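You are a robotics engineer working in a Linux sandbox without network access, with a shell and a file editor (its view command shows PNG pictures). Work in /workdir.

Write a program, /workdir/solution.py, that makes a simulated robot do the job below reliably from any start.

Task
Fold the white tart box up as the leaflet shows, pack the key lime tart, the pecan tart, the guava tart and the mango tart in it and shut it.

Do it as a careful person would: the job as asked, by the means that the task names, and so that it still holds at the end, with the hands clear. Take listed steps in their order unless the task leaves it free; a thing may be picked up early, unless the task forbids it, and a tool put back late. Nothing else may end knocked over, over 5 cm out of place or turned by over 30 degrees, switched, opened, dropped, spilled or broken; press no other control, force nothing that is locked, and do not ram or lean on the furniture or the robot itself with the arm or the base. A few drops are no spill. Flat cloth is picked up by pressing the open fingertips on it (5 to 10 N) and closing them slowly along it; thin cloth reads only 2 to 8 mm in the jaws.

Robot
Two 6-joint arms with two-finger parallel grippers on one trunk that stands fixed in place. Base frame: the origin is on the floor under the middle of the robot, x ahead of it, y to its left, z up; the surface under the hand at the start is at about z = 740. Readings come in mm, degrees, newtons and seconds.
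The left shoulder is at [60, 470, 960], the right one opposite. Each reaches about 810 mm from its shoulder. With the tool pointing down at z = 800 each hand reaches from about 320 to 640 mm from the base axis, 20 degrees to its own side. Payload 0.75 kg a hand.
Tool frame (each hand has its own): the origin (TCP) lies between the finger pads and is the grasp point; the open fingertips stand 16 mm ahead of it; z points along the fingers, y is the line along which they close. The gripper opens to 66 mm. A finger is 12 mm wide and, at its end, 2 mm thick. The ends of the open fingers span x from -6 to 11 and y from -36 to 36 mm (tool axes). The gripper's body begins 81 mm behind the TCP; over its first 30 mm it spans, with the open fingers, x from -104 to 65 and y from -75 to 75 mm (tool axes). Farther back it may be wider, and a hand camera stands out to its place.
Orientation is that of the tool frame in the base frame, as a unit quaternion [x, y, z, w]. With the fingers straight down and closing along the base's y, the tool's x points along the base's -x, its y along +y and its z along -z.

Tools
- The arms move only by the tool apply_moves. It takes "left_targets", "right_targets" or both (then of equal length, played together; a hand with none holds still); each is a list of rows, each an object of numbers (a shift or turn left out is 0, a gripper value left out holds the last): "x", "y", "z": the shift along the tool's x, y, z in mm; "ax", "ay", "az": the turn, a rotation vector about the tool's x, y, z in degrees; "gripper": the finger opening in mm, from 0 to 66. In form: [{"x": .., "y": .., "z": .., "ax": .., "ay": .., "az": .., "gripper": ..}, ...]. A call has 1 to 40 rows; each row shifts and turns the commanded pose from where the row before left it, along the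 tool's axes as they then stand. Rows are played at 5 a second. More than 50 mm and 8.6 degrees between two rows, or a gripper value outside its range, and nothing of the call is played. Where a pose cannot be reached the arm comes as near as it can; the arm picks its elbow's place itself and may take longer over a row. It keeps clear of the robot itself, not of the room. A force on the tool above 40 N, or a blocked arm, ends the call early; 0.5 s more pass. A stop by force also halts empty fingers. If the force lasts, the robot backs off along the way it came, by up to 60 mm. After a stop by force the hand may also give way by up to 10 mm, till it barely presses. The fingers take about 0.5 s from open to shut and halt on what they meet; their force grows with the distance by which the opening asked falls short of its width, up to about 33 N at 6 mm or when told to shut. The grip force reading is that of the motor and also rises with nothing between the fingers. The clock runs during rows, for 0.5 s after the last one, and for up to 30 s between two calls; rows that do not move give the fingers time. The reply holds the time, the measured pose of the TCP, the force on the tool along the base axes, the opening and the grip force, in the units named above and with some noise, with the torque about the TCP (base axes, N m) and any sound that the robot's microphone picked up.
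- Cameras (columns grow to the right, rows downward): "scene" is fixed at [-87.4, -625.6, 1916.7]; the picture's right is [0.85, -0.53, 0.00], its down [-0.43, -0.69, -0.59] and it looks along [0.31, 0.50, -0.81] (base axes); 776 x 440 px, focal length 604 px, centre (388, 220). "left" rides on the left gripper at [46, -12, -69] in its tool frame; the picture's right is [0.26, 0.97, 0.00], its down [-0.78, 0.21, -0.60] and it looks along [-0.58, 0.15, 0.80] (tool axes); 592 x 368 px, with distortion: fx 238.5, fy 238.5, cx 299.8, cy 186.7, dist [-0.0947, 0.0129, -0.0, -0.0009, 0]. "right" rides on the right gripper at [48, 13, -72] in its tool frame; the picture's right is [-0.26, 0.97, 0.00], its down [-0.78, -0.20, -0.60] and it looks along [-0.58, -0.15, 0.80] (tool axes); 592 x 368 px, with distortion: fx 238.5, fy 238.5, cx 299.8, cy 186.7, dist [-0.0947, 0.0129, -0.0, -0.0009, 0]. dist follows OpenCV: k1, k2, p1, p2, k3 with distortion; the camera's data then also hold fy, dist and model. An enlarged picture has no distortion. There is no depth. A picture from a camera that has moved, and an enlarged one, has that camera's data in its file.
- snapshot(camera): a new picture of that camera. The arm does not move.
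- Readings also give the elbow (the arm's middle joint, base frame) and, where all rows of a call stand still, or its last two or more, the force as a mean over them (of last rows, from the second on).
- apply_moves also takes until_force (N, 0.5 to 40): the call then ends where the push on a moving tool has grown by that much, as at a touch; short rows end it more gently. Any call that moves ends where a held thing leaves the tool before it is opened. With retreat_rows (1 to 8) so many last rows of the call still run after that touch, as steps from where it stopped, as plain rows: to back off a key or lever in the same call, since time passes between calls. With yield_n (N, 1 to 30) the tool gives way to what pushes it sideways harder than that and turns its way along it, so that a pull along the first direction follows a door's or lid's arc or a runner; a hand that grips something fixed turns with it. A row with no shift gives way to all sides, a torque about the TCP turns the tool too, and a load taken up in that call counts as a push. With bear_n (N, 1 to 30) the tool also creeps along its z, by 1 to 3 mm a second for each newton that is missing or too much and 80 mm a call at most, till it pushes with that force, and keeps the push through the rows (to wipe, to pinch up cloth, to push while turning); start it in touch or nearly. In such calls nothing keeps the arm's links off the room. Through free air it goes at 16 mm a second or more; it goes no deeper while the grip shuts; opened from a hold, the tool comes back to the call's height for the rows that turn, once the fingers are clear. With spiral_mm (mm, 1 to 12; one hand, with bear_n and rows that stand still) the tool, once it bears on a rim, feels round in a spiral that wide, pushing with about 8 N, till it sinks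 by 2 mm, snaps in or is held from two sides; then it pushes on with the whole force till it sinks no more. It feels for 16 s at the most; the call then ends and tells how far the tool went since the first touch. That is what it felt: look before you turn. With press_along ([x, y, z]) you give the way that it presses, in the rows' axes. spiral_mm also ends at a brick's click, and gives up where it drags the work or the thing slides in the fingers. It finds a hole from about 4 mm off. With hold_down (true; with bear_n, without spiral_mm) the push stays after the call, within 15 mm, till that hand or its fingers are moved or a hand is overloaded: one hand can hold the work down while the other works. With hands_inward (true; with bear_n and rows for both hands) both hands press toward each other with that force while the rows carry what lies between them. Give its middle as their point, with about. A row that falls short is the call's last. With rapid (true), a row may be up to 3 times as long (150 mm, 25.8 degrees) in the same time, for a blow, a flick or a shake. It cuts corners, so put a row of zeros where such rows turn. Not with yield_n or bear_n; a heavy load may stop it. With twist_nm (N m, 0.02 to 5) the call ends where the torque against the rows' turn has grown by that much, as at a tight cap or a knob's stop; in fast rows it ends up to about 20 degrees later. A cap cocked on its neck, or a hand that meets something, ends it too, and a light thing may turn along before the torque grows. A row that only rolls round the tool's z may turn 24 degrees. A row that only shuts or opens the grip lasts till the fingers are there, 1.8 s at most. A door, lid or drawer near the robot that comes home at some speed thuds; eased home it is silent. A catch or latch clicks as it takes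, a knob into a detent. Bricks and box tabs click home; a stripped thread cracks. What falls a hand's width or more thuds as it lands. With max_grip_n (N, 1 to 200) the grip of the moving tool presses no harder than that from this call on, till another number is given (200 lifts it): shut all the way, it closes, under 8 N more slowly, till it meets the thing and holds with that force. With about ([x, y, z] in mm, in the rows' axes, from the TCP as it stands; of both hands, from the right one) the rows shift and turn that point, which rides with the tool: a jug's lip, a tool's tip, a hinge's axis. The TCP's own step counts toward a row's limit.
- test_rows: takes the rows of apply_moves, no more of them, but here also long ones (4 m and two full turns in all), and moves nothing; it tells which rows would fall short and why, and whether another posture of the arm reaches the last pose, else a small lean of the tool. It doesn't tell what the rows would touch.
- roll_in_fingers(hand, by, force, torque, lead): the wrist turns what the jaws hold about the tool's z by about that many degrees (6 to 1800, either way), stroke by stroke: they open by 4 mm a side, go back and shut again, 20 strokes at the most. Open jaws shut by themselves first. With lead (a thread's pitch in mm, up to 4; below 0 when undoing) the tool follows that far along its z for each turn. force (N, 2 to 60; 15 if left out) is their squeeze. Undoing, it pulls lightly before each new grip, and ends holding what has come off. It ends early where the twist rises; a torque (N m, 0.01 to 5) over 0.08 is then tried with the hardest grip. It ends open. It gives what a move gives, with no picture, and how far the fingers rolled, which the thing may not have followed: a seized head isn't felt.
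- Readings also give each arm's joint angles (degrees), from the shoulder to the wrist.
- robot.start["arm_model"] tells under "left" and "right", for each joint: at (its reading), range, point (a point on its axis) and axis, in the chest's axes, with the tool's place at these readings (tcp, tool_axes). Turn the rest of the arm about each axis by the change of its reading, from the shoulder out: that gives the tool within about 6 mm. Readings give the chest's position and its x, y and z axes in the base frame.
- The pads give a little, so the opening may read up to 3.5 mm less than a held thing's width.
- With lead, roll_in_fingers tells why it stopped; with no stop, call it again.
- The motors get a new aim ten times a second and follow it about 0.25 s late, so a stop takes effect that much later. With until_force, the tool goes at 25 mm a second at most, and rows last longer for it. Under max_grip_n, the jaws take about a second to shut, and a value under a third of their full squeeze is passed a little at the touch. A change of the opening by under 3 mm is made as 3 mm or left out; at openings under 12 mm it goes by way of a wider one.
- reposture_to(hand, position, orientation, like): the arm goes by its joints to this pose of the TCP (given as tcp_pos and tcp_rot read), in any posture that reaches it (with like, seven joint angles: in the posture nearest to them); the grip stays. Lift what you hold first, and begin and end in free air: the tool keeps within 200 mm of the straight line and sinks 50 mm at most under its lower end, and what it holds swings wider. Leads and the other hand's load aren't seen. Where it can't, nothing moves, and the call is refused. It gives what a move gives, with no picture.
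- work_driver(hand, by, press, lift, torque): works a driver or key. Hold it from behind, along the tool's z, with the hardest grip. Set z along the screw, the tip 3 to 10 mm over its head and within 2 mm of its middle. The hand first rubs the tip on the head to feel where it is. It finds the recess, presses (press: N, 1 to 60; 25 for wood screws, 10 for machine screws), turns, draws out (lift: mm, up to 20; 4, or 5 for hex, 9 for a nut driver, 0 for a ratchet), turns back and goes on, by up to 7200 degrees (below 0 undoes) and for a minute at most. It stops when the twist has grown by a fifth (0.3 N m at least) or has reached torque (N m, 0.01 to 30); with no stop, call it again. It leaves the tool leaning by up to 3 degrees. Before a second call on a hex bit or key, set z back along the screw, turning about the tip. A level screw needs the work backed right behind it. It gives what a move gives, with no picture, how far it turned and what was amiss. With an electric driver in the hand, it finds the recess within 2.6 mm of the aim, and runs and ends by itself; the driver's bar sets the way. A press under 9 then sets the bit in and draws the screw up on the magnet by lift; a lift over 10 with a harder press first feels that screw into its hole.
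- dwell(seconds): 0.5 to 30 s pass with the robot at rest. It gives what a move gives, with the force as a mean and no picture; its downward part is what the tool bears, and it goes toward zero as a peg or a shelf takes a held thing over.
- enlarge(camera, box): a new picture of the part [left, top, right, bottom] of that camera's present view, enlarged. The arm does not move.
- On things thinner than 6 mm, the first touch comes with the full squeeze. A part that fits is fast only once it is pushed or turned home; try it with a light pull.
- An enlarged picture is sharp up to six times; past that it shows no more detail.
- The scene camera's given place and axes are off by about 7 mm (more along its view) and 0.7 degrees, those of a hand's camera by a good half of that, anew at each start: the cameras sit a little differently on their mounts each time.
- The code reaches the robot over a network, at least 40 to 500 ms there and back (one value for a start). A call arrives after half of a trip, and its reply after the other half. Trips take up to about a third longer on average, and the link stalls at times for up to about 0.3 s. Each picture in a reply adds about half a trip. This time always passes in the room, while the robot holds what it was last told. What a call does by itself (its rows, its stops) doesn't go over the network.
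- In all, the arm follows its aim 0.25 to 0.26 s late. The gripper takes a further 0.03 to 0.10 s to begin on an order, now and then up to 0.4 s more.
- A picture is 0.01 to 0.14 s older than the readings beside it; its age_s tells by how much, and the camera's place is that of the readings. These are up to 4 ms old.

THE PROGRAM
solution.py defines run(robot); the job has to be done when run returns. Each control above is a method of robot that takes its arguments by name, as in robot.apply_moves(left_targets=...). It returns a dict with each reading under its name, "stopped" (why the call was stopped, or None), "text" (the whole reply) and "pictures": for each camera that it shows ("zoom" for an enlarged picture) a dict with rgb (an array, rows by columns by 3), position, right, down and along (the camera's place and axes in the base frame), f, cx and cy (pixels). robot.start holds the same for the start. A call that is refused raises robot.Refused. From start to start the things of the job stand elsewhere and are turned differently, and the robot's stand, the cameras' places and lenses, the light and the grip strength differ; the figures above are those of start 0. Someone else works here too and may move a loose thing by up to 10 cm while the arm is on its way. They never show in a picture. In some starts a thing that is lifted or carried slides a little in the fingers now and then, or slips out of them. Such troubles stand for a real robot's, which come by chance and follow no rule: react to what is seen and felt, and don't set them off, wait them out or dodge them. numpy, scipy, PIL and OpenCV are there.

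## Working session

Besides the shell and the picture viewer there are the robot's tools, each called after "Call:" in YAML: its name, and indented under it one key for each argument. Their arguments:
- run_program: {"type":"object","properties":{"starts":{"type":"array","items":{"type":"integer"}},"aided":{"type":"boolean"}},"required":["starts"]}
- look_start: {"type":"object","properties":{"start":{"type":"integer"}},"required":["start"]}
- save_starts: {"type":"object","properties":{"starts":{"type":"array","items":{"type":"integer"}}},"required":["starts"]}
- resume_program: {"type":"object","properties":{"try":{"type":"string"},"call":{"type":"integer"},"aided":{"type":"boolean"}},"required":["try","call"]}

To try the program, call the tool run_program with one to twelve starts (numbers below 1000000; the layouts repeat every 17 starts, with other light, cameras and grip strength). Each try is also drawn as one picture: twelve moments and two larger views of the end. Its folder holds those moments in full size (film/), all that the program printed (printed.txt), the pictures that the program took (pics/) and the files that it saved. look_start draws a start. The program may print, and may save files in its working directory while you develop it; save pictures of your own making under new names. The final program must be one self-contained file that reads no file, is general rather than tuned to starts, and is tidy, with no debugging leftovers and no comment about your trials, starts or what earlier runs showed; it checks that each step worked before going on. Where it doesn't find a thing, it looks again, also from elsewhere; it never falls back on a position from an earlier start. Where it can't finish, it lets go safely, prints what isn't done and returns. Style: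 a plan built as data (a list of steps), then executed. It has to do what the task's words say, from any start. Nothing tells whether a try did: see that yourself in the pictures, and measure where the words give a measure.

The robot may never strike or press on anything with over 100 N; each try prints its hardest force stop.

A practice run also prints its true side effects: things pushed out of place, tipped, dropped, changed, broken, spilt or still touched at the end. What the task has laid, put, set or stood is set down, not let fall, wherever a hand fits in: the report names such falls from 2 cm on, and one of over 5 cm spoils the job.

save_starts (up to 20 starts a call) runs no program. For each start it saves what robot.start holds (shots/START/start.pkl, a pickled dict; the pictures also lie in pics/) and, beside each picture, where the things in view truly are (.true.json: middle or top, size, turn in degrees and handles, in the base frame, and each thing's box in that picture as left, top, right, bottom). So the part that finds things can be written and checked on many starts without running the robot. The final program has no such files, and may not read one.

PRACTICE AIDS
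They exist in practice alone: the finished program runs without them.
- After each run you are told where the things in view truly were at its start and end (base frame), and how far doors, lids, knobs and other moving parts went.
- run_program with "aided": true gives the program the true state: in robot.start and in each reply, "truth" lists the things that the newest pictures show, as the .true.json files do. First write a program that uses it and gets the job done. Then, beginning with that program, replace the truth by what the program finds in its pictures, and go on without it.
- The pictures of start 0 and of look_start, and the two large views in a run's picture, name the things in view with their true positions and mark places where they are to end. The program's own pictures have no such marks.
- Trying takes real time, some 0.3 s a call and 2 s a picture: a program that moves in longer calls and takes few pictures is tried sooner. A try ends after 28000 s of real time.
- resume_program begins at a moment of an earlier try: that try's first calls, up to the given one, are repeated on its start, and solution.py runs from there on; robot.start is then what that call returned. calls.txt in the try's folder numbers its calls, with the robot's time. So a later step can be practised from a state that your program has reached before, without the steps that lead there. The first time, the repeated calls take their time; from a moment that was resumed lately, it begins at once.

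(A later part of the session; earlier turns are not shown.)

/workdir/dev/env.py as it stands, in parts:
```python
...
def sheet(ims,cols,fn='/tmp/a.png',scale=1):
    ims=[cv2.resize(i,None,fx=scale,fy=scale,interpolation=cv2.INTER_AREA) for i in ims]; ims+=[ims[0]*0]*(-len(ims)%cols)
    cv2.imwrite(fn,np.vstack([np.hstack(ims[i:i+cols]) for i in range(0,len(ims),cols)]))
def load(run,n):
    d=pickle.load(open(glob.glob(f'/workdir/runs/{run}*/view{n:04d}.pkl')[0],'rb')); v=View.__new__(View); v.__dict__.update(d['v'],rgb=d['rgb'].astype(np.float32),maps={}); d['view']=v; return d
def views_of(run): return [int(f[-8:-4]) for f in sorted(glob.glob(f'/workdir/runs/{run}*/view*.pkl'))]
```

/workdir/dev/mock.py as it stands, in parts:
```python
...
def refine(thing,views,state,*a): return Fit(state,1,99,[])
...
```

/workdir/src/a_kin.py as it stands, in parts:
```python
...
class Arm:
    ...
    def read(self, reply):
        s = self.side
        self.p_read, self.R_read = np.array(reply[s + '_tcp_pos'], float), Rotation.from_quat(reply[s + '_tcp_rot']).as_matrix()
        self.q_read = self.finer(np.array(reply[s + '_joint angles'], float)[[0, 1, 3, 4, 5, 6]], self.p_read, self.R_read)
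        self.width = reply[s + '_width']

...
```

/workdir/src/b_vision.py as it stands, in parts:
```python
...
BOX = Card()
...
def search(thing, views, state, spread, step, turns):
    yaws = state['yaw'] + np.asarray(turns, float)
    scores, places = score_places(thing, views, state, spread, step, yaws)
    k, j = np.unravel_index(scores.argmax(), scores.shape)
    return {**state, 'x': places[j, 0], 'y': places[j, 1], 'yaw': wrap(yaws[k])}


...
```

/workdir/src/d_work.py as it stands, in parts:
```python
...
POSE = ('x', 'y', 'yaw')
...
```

```bash
cd /workdir; cat > /tmp/t12.py <<'P'
exec(open('/workdir/dev/env.py').read())
ims=[]
for run in ('070_start2','070_start12'):
    for n in views_of(run)[2:7]:
        d=load(run,n); v=d['view']; st={**d['box'],**{k:d['true'][k] for k in POSE}}
        rough=search(BOX,[v],st,(140,140),10,range(-20,21,4)); f=refine(BOX,[v],rough,{'x':10,'y':10,'yaw':4},(8,3),(14,9,5,3,2))
        m=f.matches[0]; print(run,n,v.side,v.q.round(),f'{f.share:.2f}/{f.count}',v.f,v.c,v.dist.round(3).tolist())
        im=np.ascontiguousarray(v.rgb[:,:,::-1].astype(np.uint8)); im[v.open==0]=im[v.open==0]//2+np.array([60,0,0],np.uint8)
        for p,g in zip(m.uv,m.found): cv2.circle(im,tuple(np.rint(p).astype(int).tolist()),2,(0,255,0) if g else (255,0,255),-1)
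        ims.append(im)
sheet(ims,3,scale=0.85)
P
python3 /tmp/t12.py
```

```text
070_start2 5 left [ 46.  13. 118.  22.  37. -61.] 0.75/80 [238.5 238.5] [299.3 186.2] [-0.095, 0.013, -0.0, -0.001, 0.0]
070_start2 7 left [  5.  18. 109.  20.  86.  -2.] 0.78/134 [238.5 238.5] [299.3 186.2] [-0.095, 0.013, -0.0, -0.001, 0.0]
070_start2 9 left [ 60.  55.  59. -13. 113.  13.] 0.98/97 [238.5 238.5] [299.3 186.2] [-0.095, 0.013, -0.0, -0.001, 0.0]
070_start2 11 left [ 49.  30. 100.  -9.  87.  57.] 0.89/99 [238.5 238.5] [299.3 186.2] [-0.095, 0.013, -0.0, -0.001, 0.0]
070_start2 13 left [ 32.  18. 120.  55.  47. 131.] 0.52/63 [238.5 238.5] [299.3 186.2] [-0.095, 0.013, -0.0, -0.001, 0.0]
070_start12 5 left [  53.   35.   83.   -7.   85. -134.] 0.65/56 [238.5 238.5] [299.3 186.2] [-0.095, 0.013, -0.0, -0.001, 0.0]
070_start12 7 left [ 48.  10. 124.  20.  23. -95.] 0.21/16 [238.5 238.5] [299.3 186.2] [-0.095, 0.013, -0.0, -0.001, 0.0]
070_start12 9 left [ 16.  18. 117.  16.  68.   7.] 0.97/83 [238.5 238.5] [299.3 186.2] [-0.095, 0.013, -0.0, -0.001, 0.0]
070_start12 11 left [ 57.  58.  53. -15. 115.  10.] 0.99/84 [238.5 238.5] [299.3 186.2] [-0.095, 0.013, -0.0, -0.001, 0.0]
070_start12 13 left [ 56.  31.  91. -12.  94. 120.] 0.72/71 [238.5 238.5] [299.3 186.2] [-0.095, 0.013, -0.0, -0.001, 0.0]
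```

View /tmp/a.png

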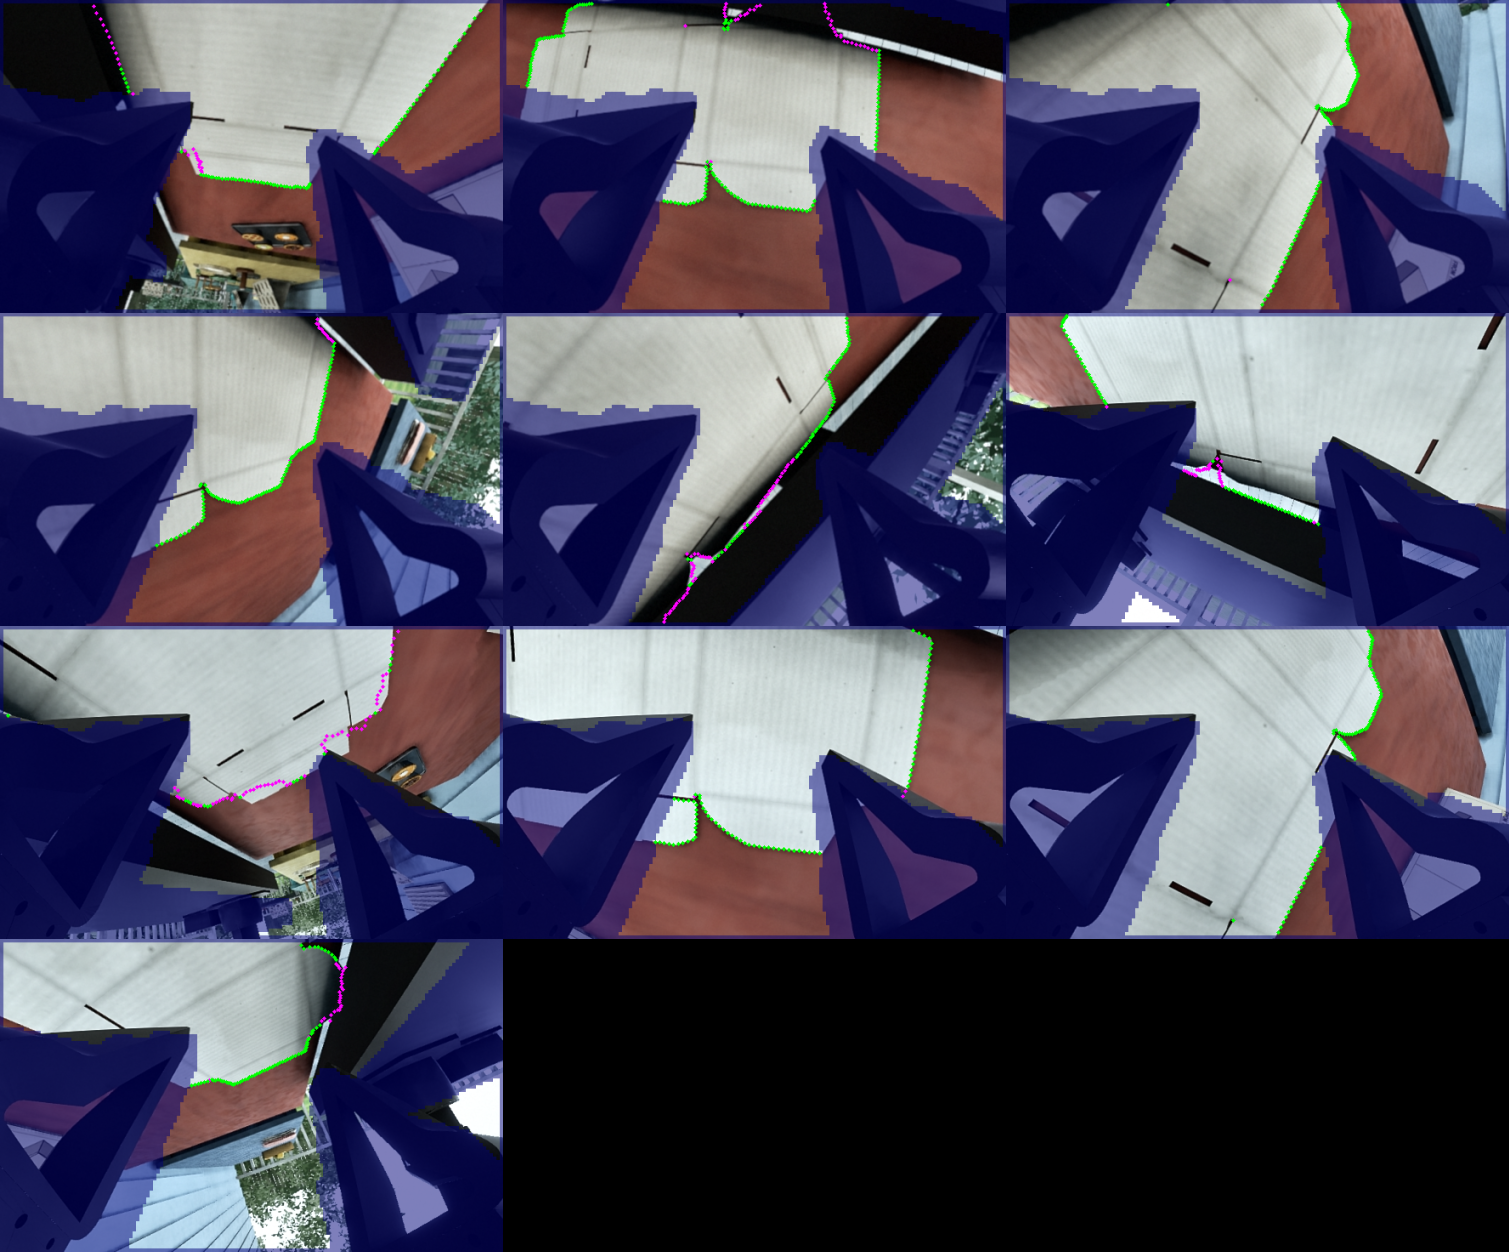

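```bash
cd /workdir; ls; wc -l src/*; ls runs | tail -30; cat dev/mk.sh; cat dev/wrap.py
```

```text
__pycache__
dev
pics
runs
shots
solution.py
src
start0
  415 src/a_kin.py
  419 src/b_vision.py
  344 src/c_scripts.py
  289 src/d_work.py
  359 src/e_plan.py
 1826 total
060_start13
061_start0
061_start14
062_start0
062_start13
063_start13
064_start0
064_start11
064_start14
064_start15
064_start16
064_start3
064_start8
065_start0
066_start8
067_start0
068_start8
069_start11
070_start1
070_start10
070_start12
070_start14
070_start16
070_start2
070_start28
070_start4
070_start5
070_start6
070_start7
070_start9
#!/bin/bash
# usage: mk.sh "python lines appended"   (no argument: the clean solution)
cd /workdir
if [ $# -eq 0 ]; then cat src/*.py > solution.py; else (cat src/*.py dev/wrap.py; echo "$1") > solution.py; fi
python3 -m py_compile solution.py && python3 -c "import runpy; runpy.run_path('solution.py')" && echo built


# ================================================================ development wrapper (not part of the solution)
import os, pickle, glob, time, json, traceback
np.set_printoptions(precision=1, suppress=True, linewidth=190)
CFG = dict(stop=None, resume=None, help=False, patch=None)
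class D: T = {}; n = 0; t = 0; states = {}; log = None; views = []; step = ''; job = None; k = 0
def short(k): return k if isinstance(k, str) else k[0] + ''.join('+' if v > 0 else '-' for v in k[1:])
def fmt(st): return ' '.join(f'{short(k)}={v:.1f}' for k, v in st.items() if isinstance(v, (int, float, np.floating)) and v)
TRUE = {'front': 'front wall', 'rim': 'wall top', 'inner': 'inner wall', 'back': 'back wall', 'lid': 'lid', 'flap': 'lid flap'}
for s_, n_ in ((1, 'right'), (-1, 'left')):
    TRUE.update({('side', s_): n_ + ' side', ('ear', s_, 1): n_ + ' back ear', ('ear', s_, -1): n_ + ' front ear', ('wing', s_): n_ + ' lid wing'})
def log(*a):
    print(f'#{D.n} t={D.t:.0f}', *a, file=D.log, flush=True)
def take(r):
    D.t = r.get('time') or D.t
    for t in r.get('truth') or []: D.T[t['name'].replace('white tart box ', '')] = dict(t, n=D.n)
def true_box(age=3):
    T = {k: t for k, t in D.T.items() if t['n'] >= D.n - age}
    st = {k: T[n]['now'] for k, n in TRUE.items() if n in T and 'now' in T[n]}
    t = T.get('inside') or T.get('white tart box')
    if t: p = t.get('top') or t['centre']; st.update(x=p[0], y=p[1], yaw=t['yaw'])
    N = {k: v for k, v in {'front wall': (0, -83.2), 'right side': (91.4, -1.7), 'left side': (-91.4, -1.7), 'back wall': (0, 79.8)}.items() if k in T}
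    if len(N) >= 2:
        A = np.array(list(N.values())); P = np.array([T[k]['pivot'][:2] for k in N]); a, b = A - A.mean(0), P - P.mean(0)
        yaw = np.degrees(np.arctan2((a[:, 0] * b[:, 1] - a[:, 1] * b[:, 0]).sum(), (a * b).sum())); o = P.mean(0) - rot(Z, yaw)[:2, :2] @ A.mean(0)
        st.update(x=o[0], y=o[1], yaw=yaw)
    return st
def errs(st):
    t = true_box()
    return 'err ' + ' '.join(f'{short(k)}={wrap(st[k] - v):+.1f}' for k, v in t.items() if k in POSE or abs(st[k] - v) > 2.5) if t else ''
_call = Rig.call
def call(self, name, **kw):
    try: r = _call(self, name, **kw)
    except Trouble as e: log('REFUSED', name, e); raise
    D.n += 1; take(r)
    if name == 'apply_moves':
        extra = [l for l in r['text'].split('\n') if l and not l.startswith(('left_', 'right_', 'time', 'chest', 'left joints', 'right joints', 'stops so'))]
        if extra: log('TEXT', extra)
    return r
Rig.call = call
_go = Rig.go
def go(self, aims, *a, **kw):
    _go(self, aims, *a, **kw)
    if not D.job.box: return
    R, o = placed(D.job.box); out = ''
    for h in aims:
        arm = self.arms[h]; p = arm.tip(arm.q_read)[0]; out += f' {h[0].upper()} {(p - o) @ R} e={(p - arm.tip()[0]) @ R} w={arm.width}'
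    t = true_box(0)
    log('   go' + out, '|', ' '.join(f'{short(k)}={v:.0f}' for k, v in t.items() if k in POSE or abs(v - D.job.box[k]) > 4))
Rig.go = go
_view = Rig.view
def view(self, camera, *a):
    v = _view(self, camera, *a); j = D.job
    pickle.dump(dict(rgb=v.rgb.astype(np.uint8), v={k: x for k, x in v.__dict__.items() if k not in ('rgb', 'maps')}, box=j.box, tin=j.tin, leaflet=j.leaflet, true=true_box(0), step=D.step,
                     T={k: t for k, t in D.T.items() if t['n'] == D.n}), open(f'view{D.n:04d}.pkl', 'wb'))
    return v
Rig.view = view
_fit_box = Job.fit_box
def fit_box(self, views, spread, creases):
    t = time.process_time(); f = _fit_box(self, views, spread, creases)
    log(f'  fit({spread}) {f.share:.2f}/{f.count}', fmt({k: f.state[k] for k in (*POSE, *creases)}), [f'{n}/{s:.2f}' for n, s in (support(f, BOX.beyond(c)) for c in creases)], errs(f.state), f'{time.process_time() - t:.1f}s')
    return f
Job.fit_box = fit_box
_look = Job.look
def look(self, *a):
    try: f = _look(self, *a)
    except Trouble:
        if not CFG['help']: raise
        f = None
    t = true_box()
    if CFG['help'] and t:
        bad = {k: v for k, v in t.items() if abs(wrap(self.box[k] - v)) > (5 if k in POSE else 7) or f is None}
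        if bad: log('HELP', fmt(bad)); self.box = {**self.box, **bad}
    return f
Job.look = look
_refine = refine
def refine(thing, views, state, doubts, *a):
    f = _refine(thing, views, state, doubts, *a)
    if thing is not TART and (thing is not BOX or len(views) == 1):
        name = 'box' if thing is BOX else 'tin' if thing is TIN else 'leaflet'; t = D.T.get('small baking tin')
        log(f'  refine {name} {views[0].side} {f.share:.2f}/{f.count}', pose_of(f.state), 'moved', pose_of(f.state) - pose_of(state), errs(f.state) if thing is BOX else (t['centre'][:2], t['yaw']) if thing is TIN and t else '')
    return f
_find_tarts = find_tarts
def find_tarts(*a):
    ts = _find_tarts(*a); T = {k: t for k, t in D.T.items() if k.endswith(' tart')}
    def near(t):
        if not T: return ''
        k = min(T, key=lambda k: np.linalg.norm(spot(t) - T[k]['centre'][:2])); return f"{'' if k == str(t['flavour']) + ' tart' else 'IS ' + k}{spot(t) - T[k]['centre'][:2]}"
    log('  tarts', [f"{t['flavour']} {t['seen']:.2f} {near(t)}" for t in ts]); return ts
_calibrate = calibrate
def calibrate(arms, sightings):
    m = _calibrate(arms, sightings); log(f'  calibrate miss {m:.2f}', errs(sightings[-1][0])); return m
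_carry, _drag = Job.carry, Job.drag
def carry(self, goal, st): log('CARRY', pose_of(self.box), '->', goal); _carry(self, goal, st)
def drag(self, goal): log('DRAG', pose_of(self.box), '->', goal); _drag(self, goal)
Job.carry, Job.drag = carry, drag
def keep():
    j = D.job
    sight = [(st, [(dict(m.view.__dict__, maps={}, rgb=None, open=None), *m[1:]) for m in ms]) for st, ms in j.sightings]
    D.states[D.n] = pickle.dumps((D.k, D.step, {h: a.__dict__ for h, a in j.arms.items()}, {k: v for k, v in j.__dict__.items() if k not in ('robot', 'arms', 'sightings', 'troubled')}, sight, D.T, getattr(D, 'far', 0)))
    pickle.dump(D.states, open('states.pkl', 'wb'))
_attempt = attempt
def attempt(job, step):
    log(f'STEP {D.k} {step.name}'); D.step = step.name; keep()
    try: ok = _attempt(job, step)
    except Trouble as e: log('RAISED', e); raise
    log('  ->', 'ok' if ok else 'FAILED', job.troubled or '')
    if 'calibrate' in step.name: [log('  errors', h, a.errors) for h, a in job.arms.items()]
    return ok
def restore(job, name, n):
    st = pickle.load(open(glob.glob(f'/workdir/runs/{name}*/states.pkl')[0], 'rb')); D.states = {k: v for k, v in st.items() if k <= n}
    D.k, _, arms, fields, sight, D.T, D.far = pickle.loads(st[n]); D.n = n; job.__dict__.update(fields)
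    for h in SIDES: job.arms[h] = Arm.__new__(Arm); job.arms[h].__dict__.update(arms[h])
    def mk(d): v = View.__new__(View); v.__dict__.update(d); return v
    job.sightings = [(s, [Match(mk(m[0]), *m[1:]) for m in ms]) for s, ms in sight]
def run(robot):
    D.log = open('log.txt', 'w')
    if isinstance(CFG['resume'], list):
        def off(name, n, stop):
            arms = pickle.loads(pickle.load(open(glob.glob(f'/workdir/runs/{name}*/states.pkl')[0], 'rb'))[n])[2]
            return sum(np.linalg.norm(arms[h]['p_read'] - robot.start[h + '_tcp_pos']) for h in SIDES)
        best = min(CFG['resume'], key=lambda c: off(*c)); CFG.update(resume=best[:2], stop=best[2]); log('RESUME', best, off(*best))
    if CFG['resume']:
        job = Job.__new__(Job); job.robot, job.arms, job.troubled, job.clicks = robot, {}, None, 0; restore(job, *CFG['resume'])
    else: job = Job(robot)
    D.job = job; take(robot.start); t0 = time.time()
    try:
        if CFG['patch']: return CFG['patch'](job)
        while True:
            if D.k == len(SURVEY): D.far = 1 if abs(wrap(job.box['yaw'])) < 90 else -1
            steps = SURVEY + plan(getattr(D, 'far', 1))
            if D.k >= min(len(steps), CFG['stop'] or 99) or not execute(job, steps[D.k:D.k + 1]): break
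            D.k += 1
    except Exception:
        traceback.print_exc(file=D.log); print(traceback.format_exc()[-400:])
    finally:
        keep(); log('END', D.k); print(f'ended at step {D.k}, call {D.n}, {D.t:.0f}s, real {time.time() - t0:.0f}s, cpu {time.process_time():.0f}s')
```

```bash
cd /workdir; cat src/a_kin.py
```

```text
"""Folds the tart box, packs the four tarts in it and shuts it.

The hand cameras fit a hinged model of the card to its edges; the flat blank also serves to calibrate both arms.
The job is the list PLAN at the end. Each step builds a script of moves in the box's own axes, has the box put where
that script fits, plays it and is checked by camera. Units: mm, degrees, newtons.
"""
import contextlib
import functools
import itertools
import re
from collections import namedtuple

import cv2
import numpy as np
from scipy.spatial.transform import Rotation

SIDES = ('left', 'right')
X, Y, Z = np.eye(3)
TABLE = 740.
TIP = 16.


class Trouble(Exception):
    """A step didn't go as planned."""


class Unreachable(Trouble):
    pass


class Slipped(Trouble):
    pass


class Moved(Trouble):
    pass


# ---------------------------------------------------------------- geometry

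def unit(v):
    v = np.asarray(v, float)
    return v / np.linalg.norm(v)


def cs(degrees):
    return np.cos(np.radians(degrees)), np.sin(np.radians(degrees))


def wrap(degrees, period=360):
    return (degrees + period / 2) % period - period / 2


def rot(axis, degrees):
    (x, y, z), (c, s) = unit(axis), cs(degrees)
    d = 1 - c
    return np.array([[c + d * x * x, d * x * y - s * z, d * x * z + s * y],
                     [d * x * y + s * z, c + d * y * y, d * y * z - s * x],
                     [d * x * z - s * y, d * y * z + s * x, c + d * z * z]])


def rotvec(R):
    return np.degrees(Rotation.from_matrix(R).as_rotvec())


def turn(v):
    return cv2.Rodrigues(np.radians(np.asarray(v, float)))[0]


def frame(z, y):
    z = unit(z)
    y = unit(np.asarray(y, float) - z * (z @ y))
    return np.column_stack([np.cross(y, z), y, z])


def leaning(lean_x, lean_y, closing):
    """A tool whose fingers point so many degrees from straight down toward x and y."""
    lean = np.hypot(lean_x, lean_y)
    c, s = cs(lean)
    return frame(np.r_[np.array([lean_x, lean_y]) * s / max(lean, 1e-9), -c], closing)


def placed(state):
    """Turn and origin of a thing that lies on the table at state's x, y and yaw."""
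    return rot(Z, state['yaw']), np.array([state['x'], state['y'], TABLE])


def spot(state):
    return np.array([state['x'], state['y']])


@functools.lru_cache(maxsize=None)
def edge_points(boxes):
    """Points along the edges of some boxes."""
    out = []
    for low, high in np.frombuffer(boxes).reshape(-1, 2, 3):
        for k in range(3):
            axes = [(a, b) for a, b in zip(low, high)]
            axes[k] = np.linspace(low[k], high[k], int((high[k] - low[k]) / 20) + 2)
            out += itertools.product(*axes)
    return np.unique(out, axis=0)


class Solid(namedtuple('Solid', 'R origin boxes')):
    """Boxes, each a low and a high corner, in axes of their own."""

    def points(self):
        return edge_points(self.boxes.tobytes()) @ self.R.T + self.origin

    def distance(self, points):
        local = (points - self.origin) @ self.R
        d = np.abs(local[:, None] - self.boxes.mean(1)) - (self.boxes[:, 1] - self.boxes[:, 0]) / 2
        return (np.linalg.norm(np.maximum(d, 0), axis=2) + np.minimum(d.max(2), 0)).min()

    def blocks(self, eye, rays):
        start, rays = (eye - self.origin) @ self.R, rays @ self.R
        ends = (self.boxes - start)[None] / np.where(rays == 0, 1e-9, rays)[:, None, None]
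        enter, leave = ends.min(2).max(2), ends.max(2).min(2)
        return ((enter < leave) & (enter > 0)).any(1)


def solid(R, origin, *boxes):
    return Solid(R, np.asarray(origin, float), np.array(boxes, float))


def gap(some, others):
    """The least distance between two groups of solids."""
    points = [np.concatenate([s.points() for s in group]) for group in (others, some)]
    return min(s.distance(p) for group, p in zip((some, others), points) for s in group)


# ---------------------------------------------------------------- the arms

SHOULDER = np.array([60., -470, 960])
UPPER, FORE, WRIST = np.array([60., 0, 300]), 300., 199.8
LIMITS = np.array([[-175, 175], [-104, 70], [2, 178], [-175, 175], [-105, 126], [-175, 175]], float)
UNWOUND = np.array([0, 0, 90, 0, 60, 0.])
REACH = 596.
STRAIGHT = np.array([[0, 0, 1.], [0, 1, 0], [-1, 0, 0]])
MIRROR = np.diag([1., -1, 1])
PLATE = solid(np.eye(3), (0, 0, 0), ((-240, -640, 833), (163, 640, 890)))
SAG = np.array([0, -0.125, -0.05, 0, 0, 0])
FRICTION = np.array([0.16, 1.05, 0.38, 0.13, 0.14, 0.17])
STIFFNESS = np.array([130, 190, 280, 60, 130, 30.])


def links(side, q):
    """Tool pose, joint axes and points on them; the left arm is the mirror image of the right."""
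    R1 = rot(Z, q[0])
    elbow = SHOULDER + R1 @ rot(Y, q[1]) @ UPPER
    R3 = R1 @ rot(Y, q[1] + q[2] - 90)
    wrist = elbow + R3[:, 0] * FORE
    R4 = R3 @ rot(X, q[3])
    R6 = R4 @ rot(Y, q[4]) @ rot(X, q[5])
    p, R = wrist + R6[:, 0] * WRIST, R6 @ STRAIGHT
    axes = np.array([Z, R1[:, 1], R1[:, 1], R3[:, 0], R4[:, 1], R6[:, 0]])
    points = np.array([SHOULDER, SHOULDER, elbow, wrist, wrist, wrist])
    if side == 'left':
        return MIRROR @ p, MIRROR @ R @ MIRROR, -axes @ MIRROR, points @ MIRROR
    return p, R, axes, points


def forward(side, q):
    return links(side, q)[:2]


def inverse(side, p, R, near):
    if side == 'left':
        p, R = MIRROR @ p, MIRROR @ R @ MIRROR
    R6 = R @ STRAIGHT.T
    w = p - R6[:, 0] * WRIST - SHOULDER
    d, upper = np.linalg.norm(w), np.linalg.norm(UPPER)
    if not 100 < d < upper + FORE - 0.5:
        raise Unreachable(f'the {side} hand cannot reach that far')
    rise = np.degrees(np.arcsin(w[2] / d))
    a = np.degrees(np.arccos((upper ** 2 + d * d - FORE ** 2) / (2 * upper * d)))
    b = np.degrees(np.arccos((FORE ** 2 + d * d - upper ** 2) / (2 * FORE * d)))
    q1 = np.degrees(np.arctan2(w[1], w[0]))
    q2 = 90 - rise - a - np.degrees(np.arctan2(UPPER[0], UPPER[2]))
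    M = (rot(Z, q1) @ rot(Y, b - rise)).T @ R6
    wrist = np.degrees([np.arctan2(M[1, 0], -M[2, 0]), np.arccos(np.clip(M[0, 0], -1, 1)), np.arctan2(M[0, 1], M[0, 2])])
    q = np.r_[q1, q2, b - rise + 90 - q2, wrist]
    both = [near + wrap(v - near) for v in (q, q + [0, 0, 0, 180, -2 * q[4], 180])]
    return min(both, key=lambda v: np.abs(v - near).sum())


def spare_turn(q):
    """How far the joints are from their limits, and the wrist from straight."""
    return min((q - LIMITS[:, 0]).min(), (LIMITS[:, 1] - q).min(), q[4])


def hand_solid(side, tip, R, width):
    s, w = (-1 if side == 'left' else 1), round(width / 2)
    boxes = [((-36, -50, -112), (36, 50, -81)), ((-20, -75, -112), (20, 75, -81)), ((-104, -25, -130), (-30, 25, -85)),
             ((36, 13 * s - 14, -88), (65, 13 * s + 14, -58)), ((-38, -32, -230), (32, 32, -112))]
    for z0, z1, x0, x1, thick in ((6, 16, -5, 10, 6), (-10, 6, -8, 13, 13), (-30, -10, -12, 16, 21), (-81, -30, -20, 22, 38)):
        boxes += [((x0, w, z0), (x1, w + thick, z1)), ((x0, -w - thick, z0), (x1, -w, z1))]
    return solid(R, tip - TIP * R[:, 2], *boxes)


Aim = namedtuple('Aim', 'tip R grip push', defaults=(None, np.zeros(3)))


class Arm:
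    """One arm. It tracks its commanded pose and leads it ahead of the wanted one against weight, friction and load."""

    def __init__(self, side, start):
        self.side = side
        self.shoulder = MIRROR @ SHOULDER if side == 'left' else SHOULDER
        self.errors = np.zeros(17)  # joint offsets, shift of the arm, shift and turn of the camera on its mount, tilt of the arm
        self.read(start)
        camera = start['pictures'][side]
        self.mount = self.R_read.T @ (camera['position'] - self.p_read), self.R_read.T @ camera_axes(camera)
        self.q, self.push = self.q_read, np.zeros(3)
        self.way, self.friction = np.array([0, 0.35, 0, 0, 0, 0]), FRICTION.copy()
        self.doubt = np.array([np.diag([f * f, f * f / 9]) for f in FRICTION])
        self.command = forward(side, self.q + self.lead(self.q, self.way, self.push))

    def read(self, reply):
        s = self.side
        self.p_read, self.R_read = np.array(reply[s + '_tcp_pos'], float), Rotation.from_quat(reply[s + '_tcp_rot']).as_matrix()
        self.q_read = self.finer(np.array(reply[s + '_joint angles'], float)[[0, 1, 3, 4, 5, 6]], self.p_read, self.R_read)
        self.width = reply[s + '_width']

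    def finer(self, q, p, R):
        """The joint angles that go with a pose, which is read more finely than they are."""
        try:
            fine = inverse(self.side, p, R, q)
        except Unreachable:
            return q
        return fine if np.abs(fine - q).max() < 1 else q

    def seat(self, errors):
        """The turn and shift that take the arm from where it is said to be mounted to where it is."""
        tilt = turn((errors[15], errors[16], 0))
        return tilt, self.shoulder + errors[6:9] - tilt @ self.shoulder

    def tip(self, q=None, errors=None):
        e = self.errors if errors is None else errors
        (p, R), (tilt, shift) = forward(self.side, (self.q if q is None else q) + e[:6]), self.seat(e)
        return tilt @ (p + TIP * R[:, 2]) + shift, tilt @ R

    def camera(self, q, errors=None):
        e = self.errors if errors is None else errors
        (tip, R), (place, axes) = self.tip(q, e), self.mount
        return tip + R @ (place + axes @ e[9:12] - TIP * Z), R @ turn(e[12:15]) @ axes

    def solve(self, aim, near=UNWOUND):
        offsets, (tilt, shift) = self.errors[:6], self.seat(self.errors)
        return inverse(self.side, (aim.tip - TIP * aim.R[:, 2] - shift) @ tilt, tilt.T @ aim.R, near + offsets) - offsets

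    def joints(self, aim, near=UNWOUND):
        q = self.solve(aim, near)
        if np.any(q < LIMITS[:, 0] + 2) or np.any(q > LIMITS[:, 1] - 2):
            raise Unreachable(f'a joint of the {self.side} arm would pass its limit')
        return q

    def spare_reach(self, aim):
        far = np.linalg.norm(aim.tip - (TIP + WRIST) * aim.R[:, 2] - self.shoulder - self.errors[6:9])
        return min(REACH - far, far - 150)

    def easy_poses(self, aims):
        """The joint angles of those aims that the arm takes with some way to spare."""
        poses = [self.solve(aim) for aim in aims if self.spare_reach(aim) > 10]
        return [q for q in poses if spare_turn(q) > 10]

    def solids(self, q=None, width=None):
        q = self.q if q is None else q
        elbow, wrist = links(self.side, q)[3][2:4]
        forearm = solid(frame(wrist - elbow, np.cross(Z, wrist - elbow)), elbow, ((-32, -32, -30), (32, 32, FORE + 30)))
        return [hand_solid(self.side, *self.tip(q), self.width if width is None else width), forearm]

    def lead(self, q, way, push):
        p, R, axes, points = links(self.side, q)
        weight = np.zeros(6)
        for last, mass, centre in ((2, 0.8, points[1:3].mean(0)), (4, 0.9, points[2:4].mean(0)), (6, 1., points[3] + R[:, 2] * 80)):
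            weight[:last] += (axes * np.cross(centre - points, -Z * mass * 9.81e-3)).sum(1)[:last]
        friction = self.friction + [0, 0.07 * (weight[1] - 7.3), 0, 0, 0, 0]
        load = np.cross(axes, p + TIP * R[:, 2] - points) @ push / 1000
        return SAG * weight + friction * way + np.degrees(load / STIFFNESS)

    def path(self, aims, step, spin):
        """Fills in one aim a row."""
        (tip, R), push, out = self.tip(), self.push, []
        for aim in aims:
            shift, v, more = aim.tip - tip, rotvec(R.T @ aim.R), aim.push - push
            n = max(1, int(np.ceil(max(np.linalg.norm(shift) / step, np.linalg.norm(v) / spin, np.linalg.norm(more) / 4) - 1e-6)))
            out += [Aim(tip + shift * k / n, R @ turn(v * k / n), aim.grip, push + more * k / n) for k in range(1, n + 1)]
            tip, R, push = aim.tip, aim.R, aim.push
        return out

    def rows(self, path):
        """The rows of a path, each with the state that it leaves the arm in."""
        q, way, (p, R), out = self.q, self.way, self.command, []
        for aim in path:
            new = self.joints(aim, q)
            q, way = new, np.clip(way + (new - q) / 0.06, -1, 1)
            p1, R1 = forward(self.side, q + self.lead(q, way, aim.push))
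            row = dict(zip(('x', 'y', 'z', 'ax', 'ay', 'az'), map(float, np.r_[R.T @ (p1 - p), rotvec(R.T @ R1)])))
            if aim.grip is not None:
                row['gripper'] = float(aim.grip)
            p, R = p1, R1
            out.append((row, (q, way, aim.push, (p, R))))
        return out

    def learn(self):
        """After a move through free air, shares each joint's miss between its command and its friction (a Kalman step)."""
        H = np.column_stack([np.ones(6), -self.way])
        self.doubt[:, 0, 0] += (0.15 * FRICTION) ** 2
        spread = np.einsum('jab,jb->ja', self.doubt, H)
        gain = spread * ((np.abs(self.way) > 0.99) / ((spread * H).sum(1) + (0.1 * FRICTION + 0.04) ** 2))[:, None]
        self.doubt -= gain[:, :, None] * spread[:, None]
        change = gain * np.clip(self.q_read - self.q, -1.5, 1.5)[:, None]
        self.friction = np.clip(self.friction + change[:, 1], 0.3 * FRICTION, 2 * FRICTION)
        self.command = forward(self.side, inverse(self.side, *self.command, self.q) + change[:, 0])

    def reset(self):
        """A stop makes the measured pose the commanded one, and the arm then hangs a little below that."""
        self.push = np.zeros(3)
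        self.command = forward(self.side, self.q_read + self.lead(self.q_read, np.zeros(6), self.push))
        self.doubt[:, 0, 0] += (0.3 * FRICTION) ** 2


class Rig:
    """Both arms and their cameras."""

    def __init__(self, robot):
        self.robot = robot
        self.arms = {side: Arm(side, robot.start) for side in SIDES}
        self.clicks = 0

    def call(self, name, **arguments):
        try:
            reply = getattr(self.robot, name)(**arguments)
        except self.robot.Refused as refusal:
            raise Trouble(f'refused: {refusal}')
        if 'left_tcp_pos' in reply:
            for arm in self.arms.values():
                arm.read(reply)
        self.clicks += ' '.join(re.findall(r'heard:.*', reply.get('text') or '')).count('click')
        return reply

    def go(self, aims, step=25., spin=5., free=False, carrying=False, squeeze=None):
        """Plays a list of aims for one hand or for each of both. Fingers that lose touch count only when carrying."""
        options = {} if squeeze is None else {'max_grip_n': squeeze}
        for slower in 0.7 ** np.arange(6):
            paths = {side: self.arms[side].path(some, step * slower, spin * slower) for side, some in aims.items()}
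            count = max(map(len, paths.values()))
            paths = {side: path + path[-1:] * (count - len(path)) for side, path in paths.items()}
            rows = {side: self.arms[side].rows(path) for side, path in paths.items()}
            sizes = np.array([list(row.values())[:6] for some in rows.values() for row, _ in some]).reshape(-1, 2, 3)
            if np.all(np.linalg.norm(sizes, axis=2) < (49, 8.4)):
                break
        for first in range(0, count, 40):
            part = {side: some[first:first + 40] for side, some in rows.items()}
            reply = self.call('apply_moves', **{side + '_targets': [row for row, _ in some] for side, some in part.items()}, **options)
            row = re.search(r'row (\d+)', reply['stopped'] or '')
            done = min(int(row.group(1)) if row else 40, count - first)
            for side, some in part.items():
                arm = self.arms[side]
                arm.q, arm.way, arm.push, arm.command = some[done - 1][1]
            if reply['stopped']:
                rest = {side: path[first + done - 1:] for side, path in paths.items()}
                return self.after_stop(reply['stopped'], rest, free, carrying)
            self.check_reach(reply['text'])
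        if free:
            for side in aims:
                self.arms[side].learn()

    def check_reach(self, text):
        """A hand that falls a little short goes on from there."""
        for side, line in re.findall(r'(left|right) hand out of reach(.*)', text):
            if not all(float(mm) < 11 and float(degrees) < 4 for mm, degrees in re.findall(r'short by ([\d.]+) mm and ([\d.]+)', line)):
                arm = self.arms[side]
                arm.reset()
                arm.q = arm.q_read
                raise Unreachable(f'the {side} hand fell short')

    def after_stop(self, why, rest, free, carrying):
        pressing = {side: [Aim(*arm.tip(), push=arm.push)] for side, arm in self.arms.items() if side not in rest and arm.push.any()}
        for arm in self.arms.values():
            arm.reset()
        lost_touch = 'left the tool' in why
        if lost_touch and not carrying:
            if pressing:
                self.go(pressing)
            return self.go(rest, 45, 8, free)
        for arm in self.arms.values():
            arm.q = arm.q_read
        raise (Slipped if lost_touch else Trouble)(why)

    def stay(self, side, rows, grip=None, **options):
        arm = self.arms[side]
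        self.go({side: [Aim(*arm.tip(), grip, arm.push)] * rows}, **options)

    def settle(self, side, aim, **options):
        """Goes to an aim through free air and makes up for what the arm falls short of it."""
        arm = self.arms[side]
        self.go({side: [aim]}, free=True, **options)
        for _ in range(2):
            if np.linalg.norm(arm.tip(arm.q_read)[0] - aim.tip) > 1.2:
                arm.q = arm.q_read
                self.go({side: [aim] * 2}, free=True, **options)

    def other(self, side):
        return self.arms[SIDES[side == 'left']]

    def view(self, camera, in_the_way=()):
        picture, in_the_way = self.call('snapshot', camera=camera)['pictures'][camera], [PLATE, *in_the_way]
        if camera not in SIDES:
            return View(picture, (np.array(picture['position']), camera_axes(picture)), in_the_way)
        arm, other = self.arms[camera], self.other(camera)
        R = camera_axes(picture) @ arm.mount[1].T
        q = arm.finer(arm.q_read, picture['position'] - R @ arm.mount[0], R)
        return View(picture, arm.camera(q), in_the_way + arm.solids(q)[:1] + other.solids(other.q_read), camera, q)
```

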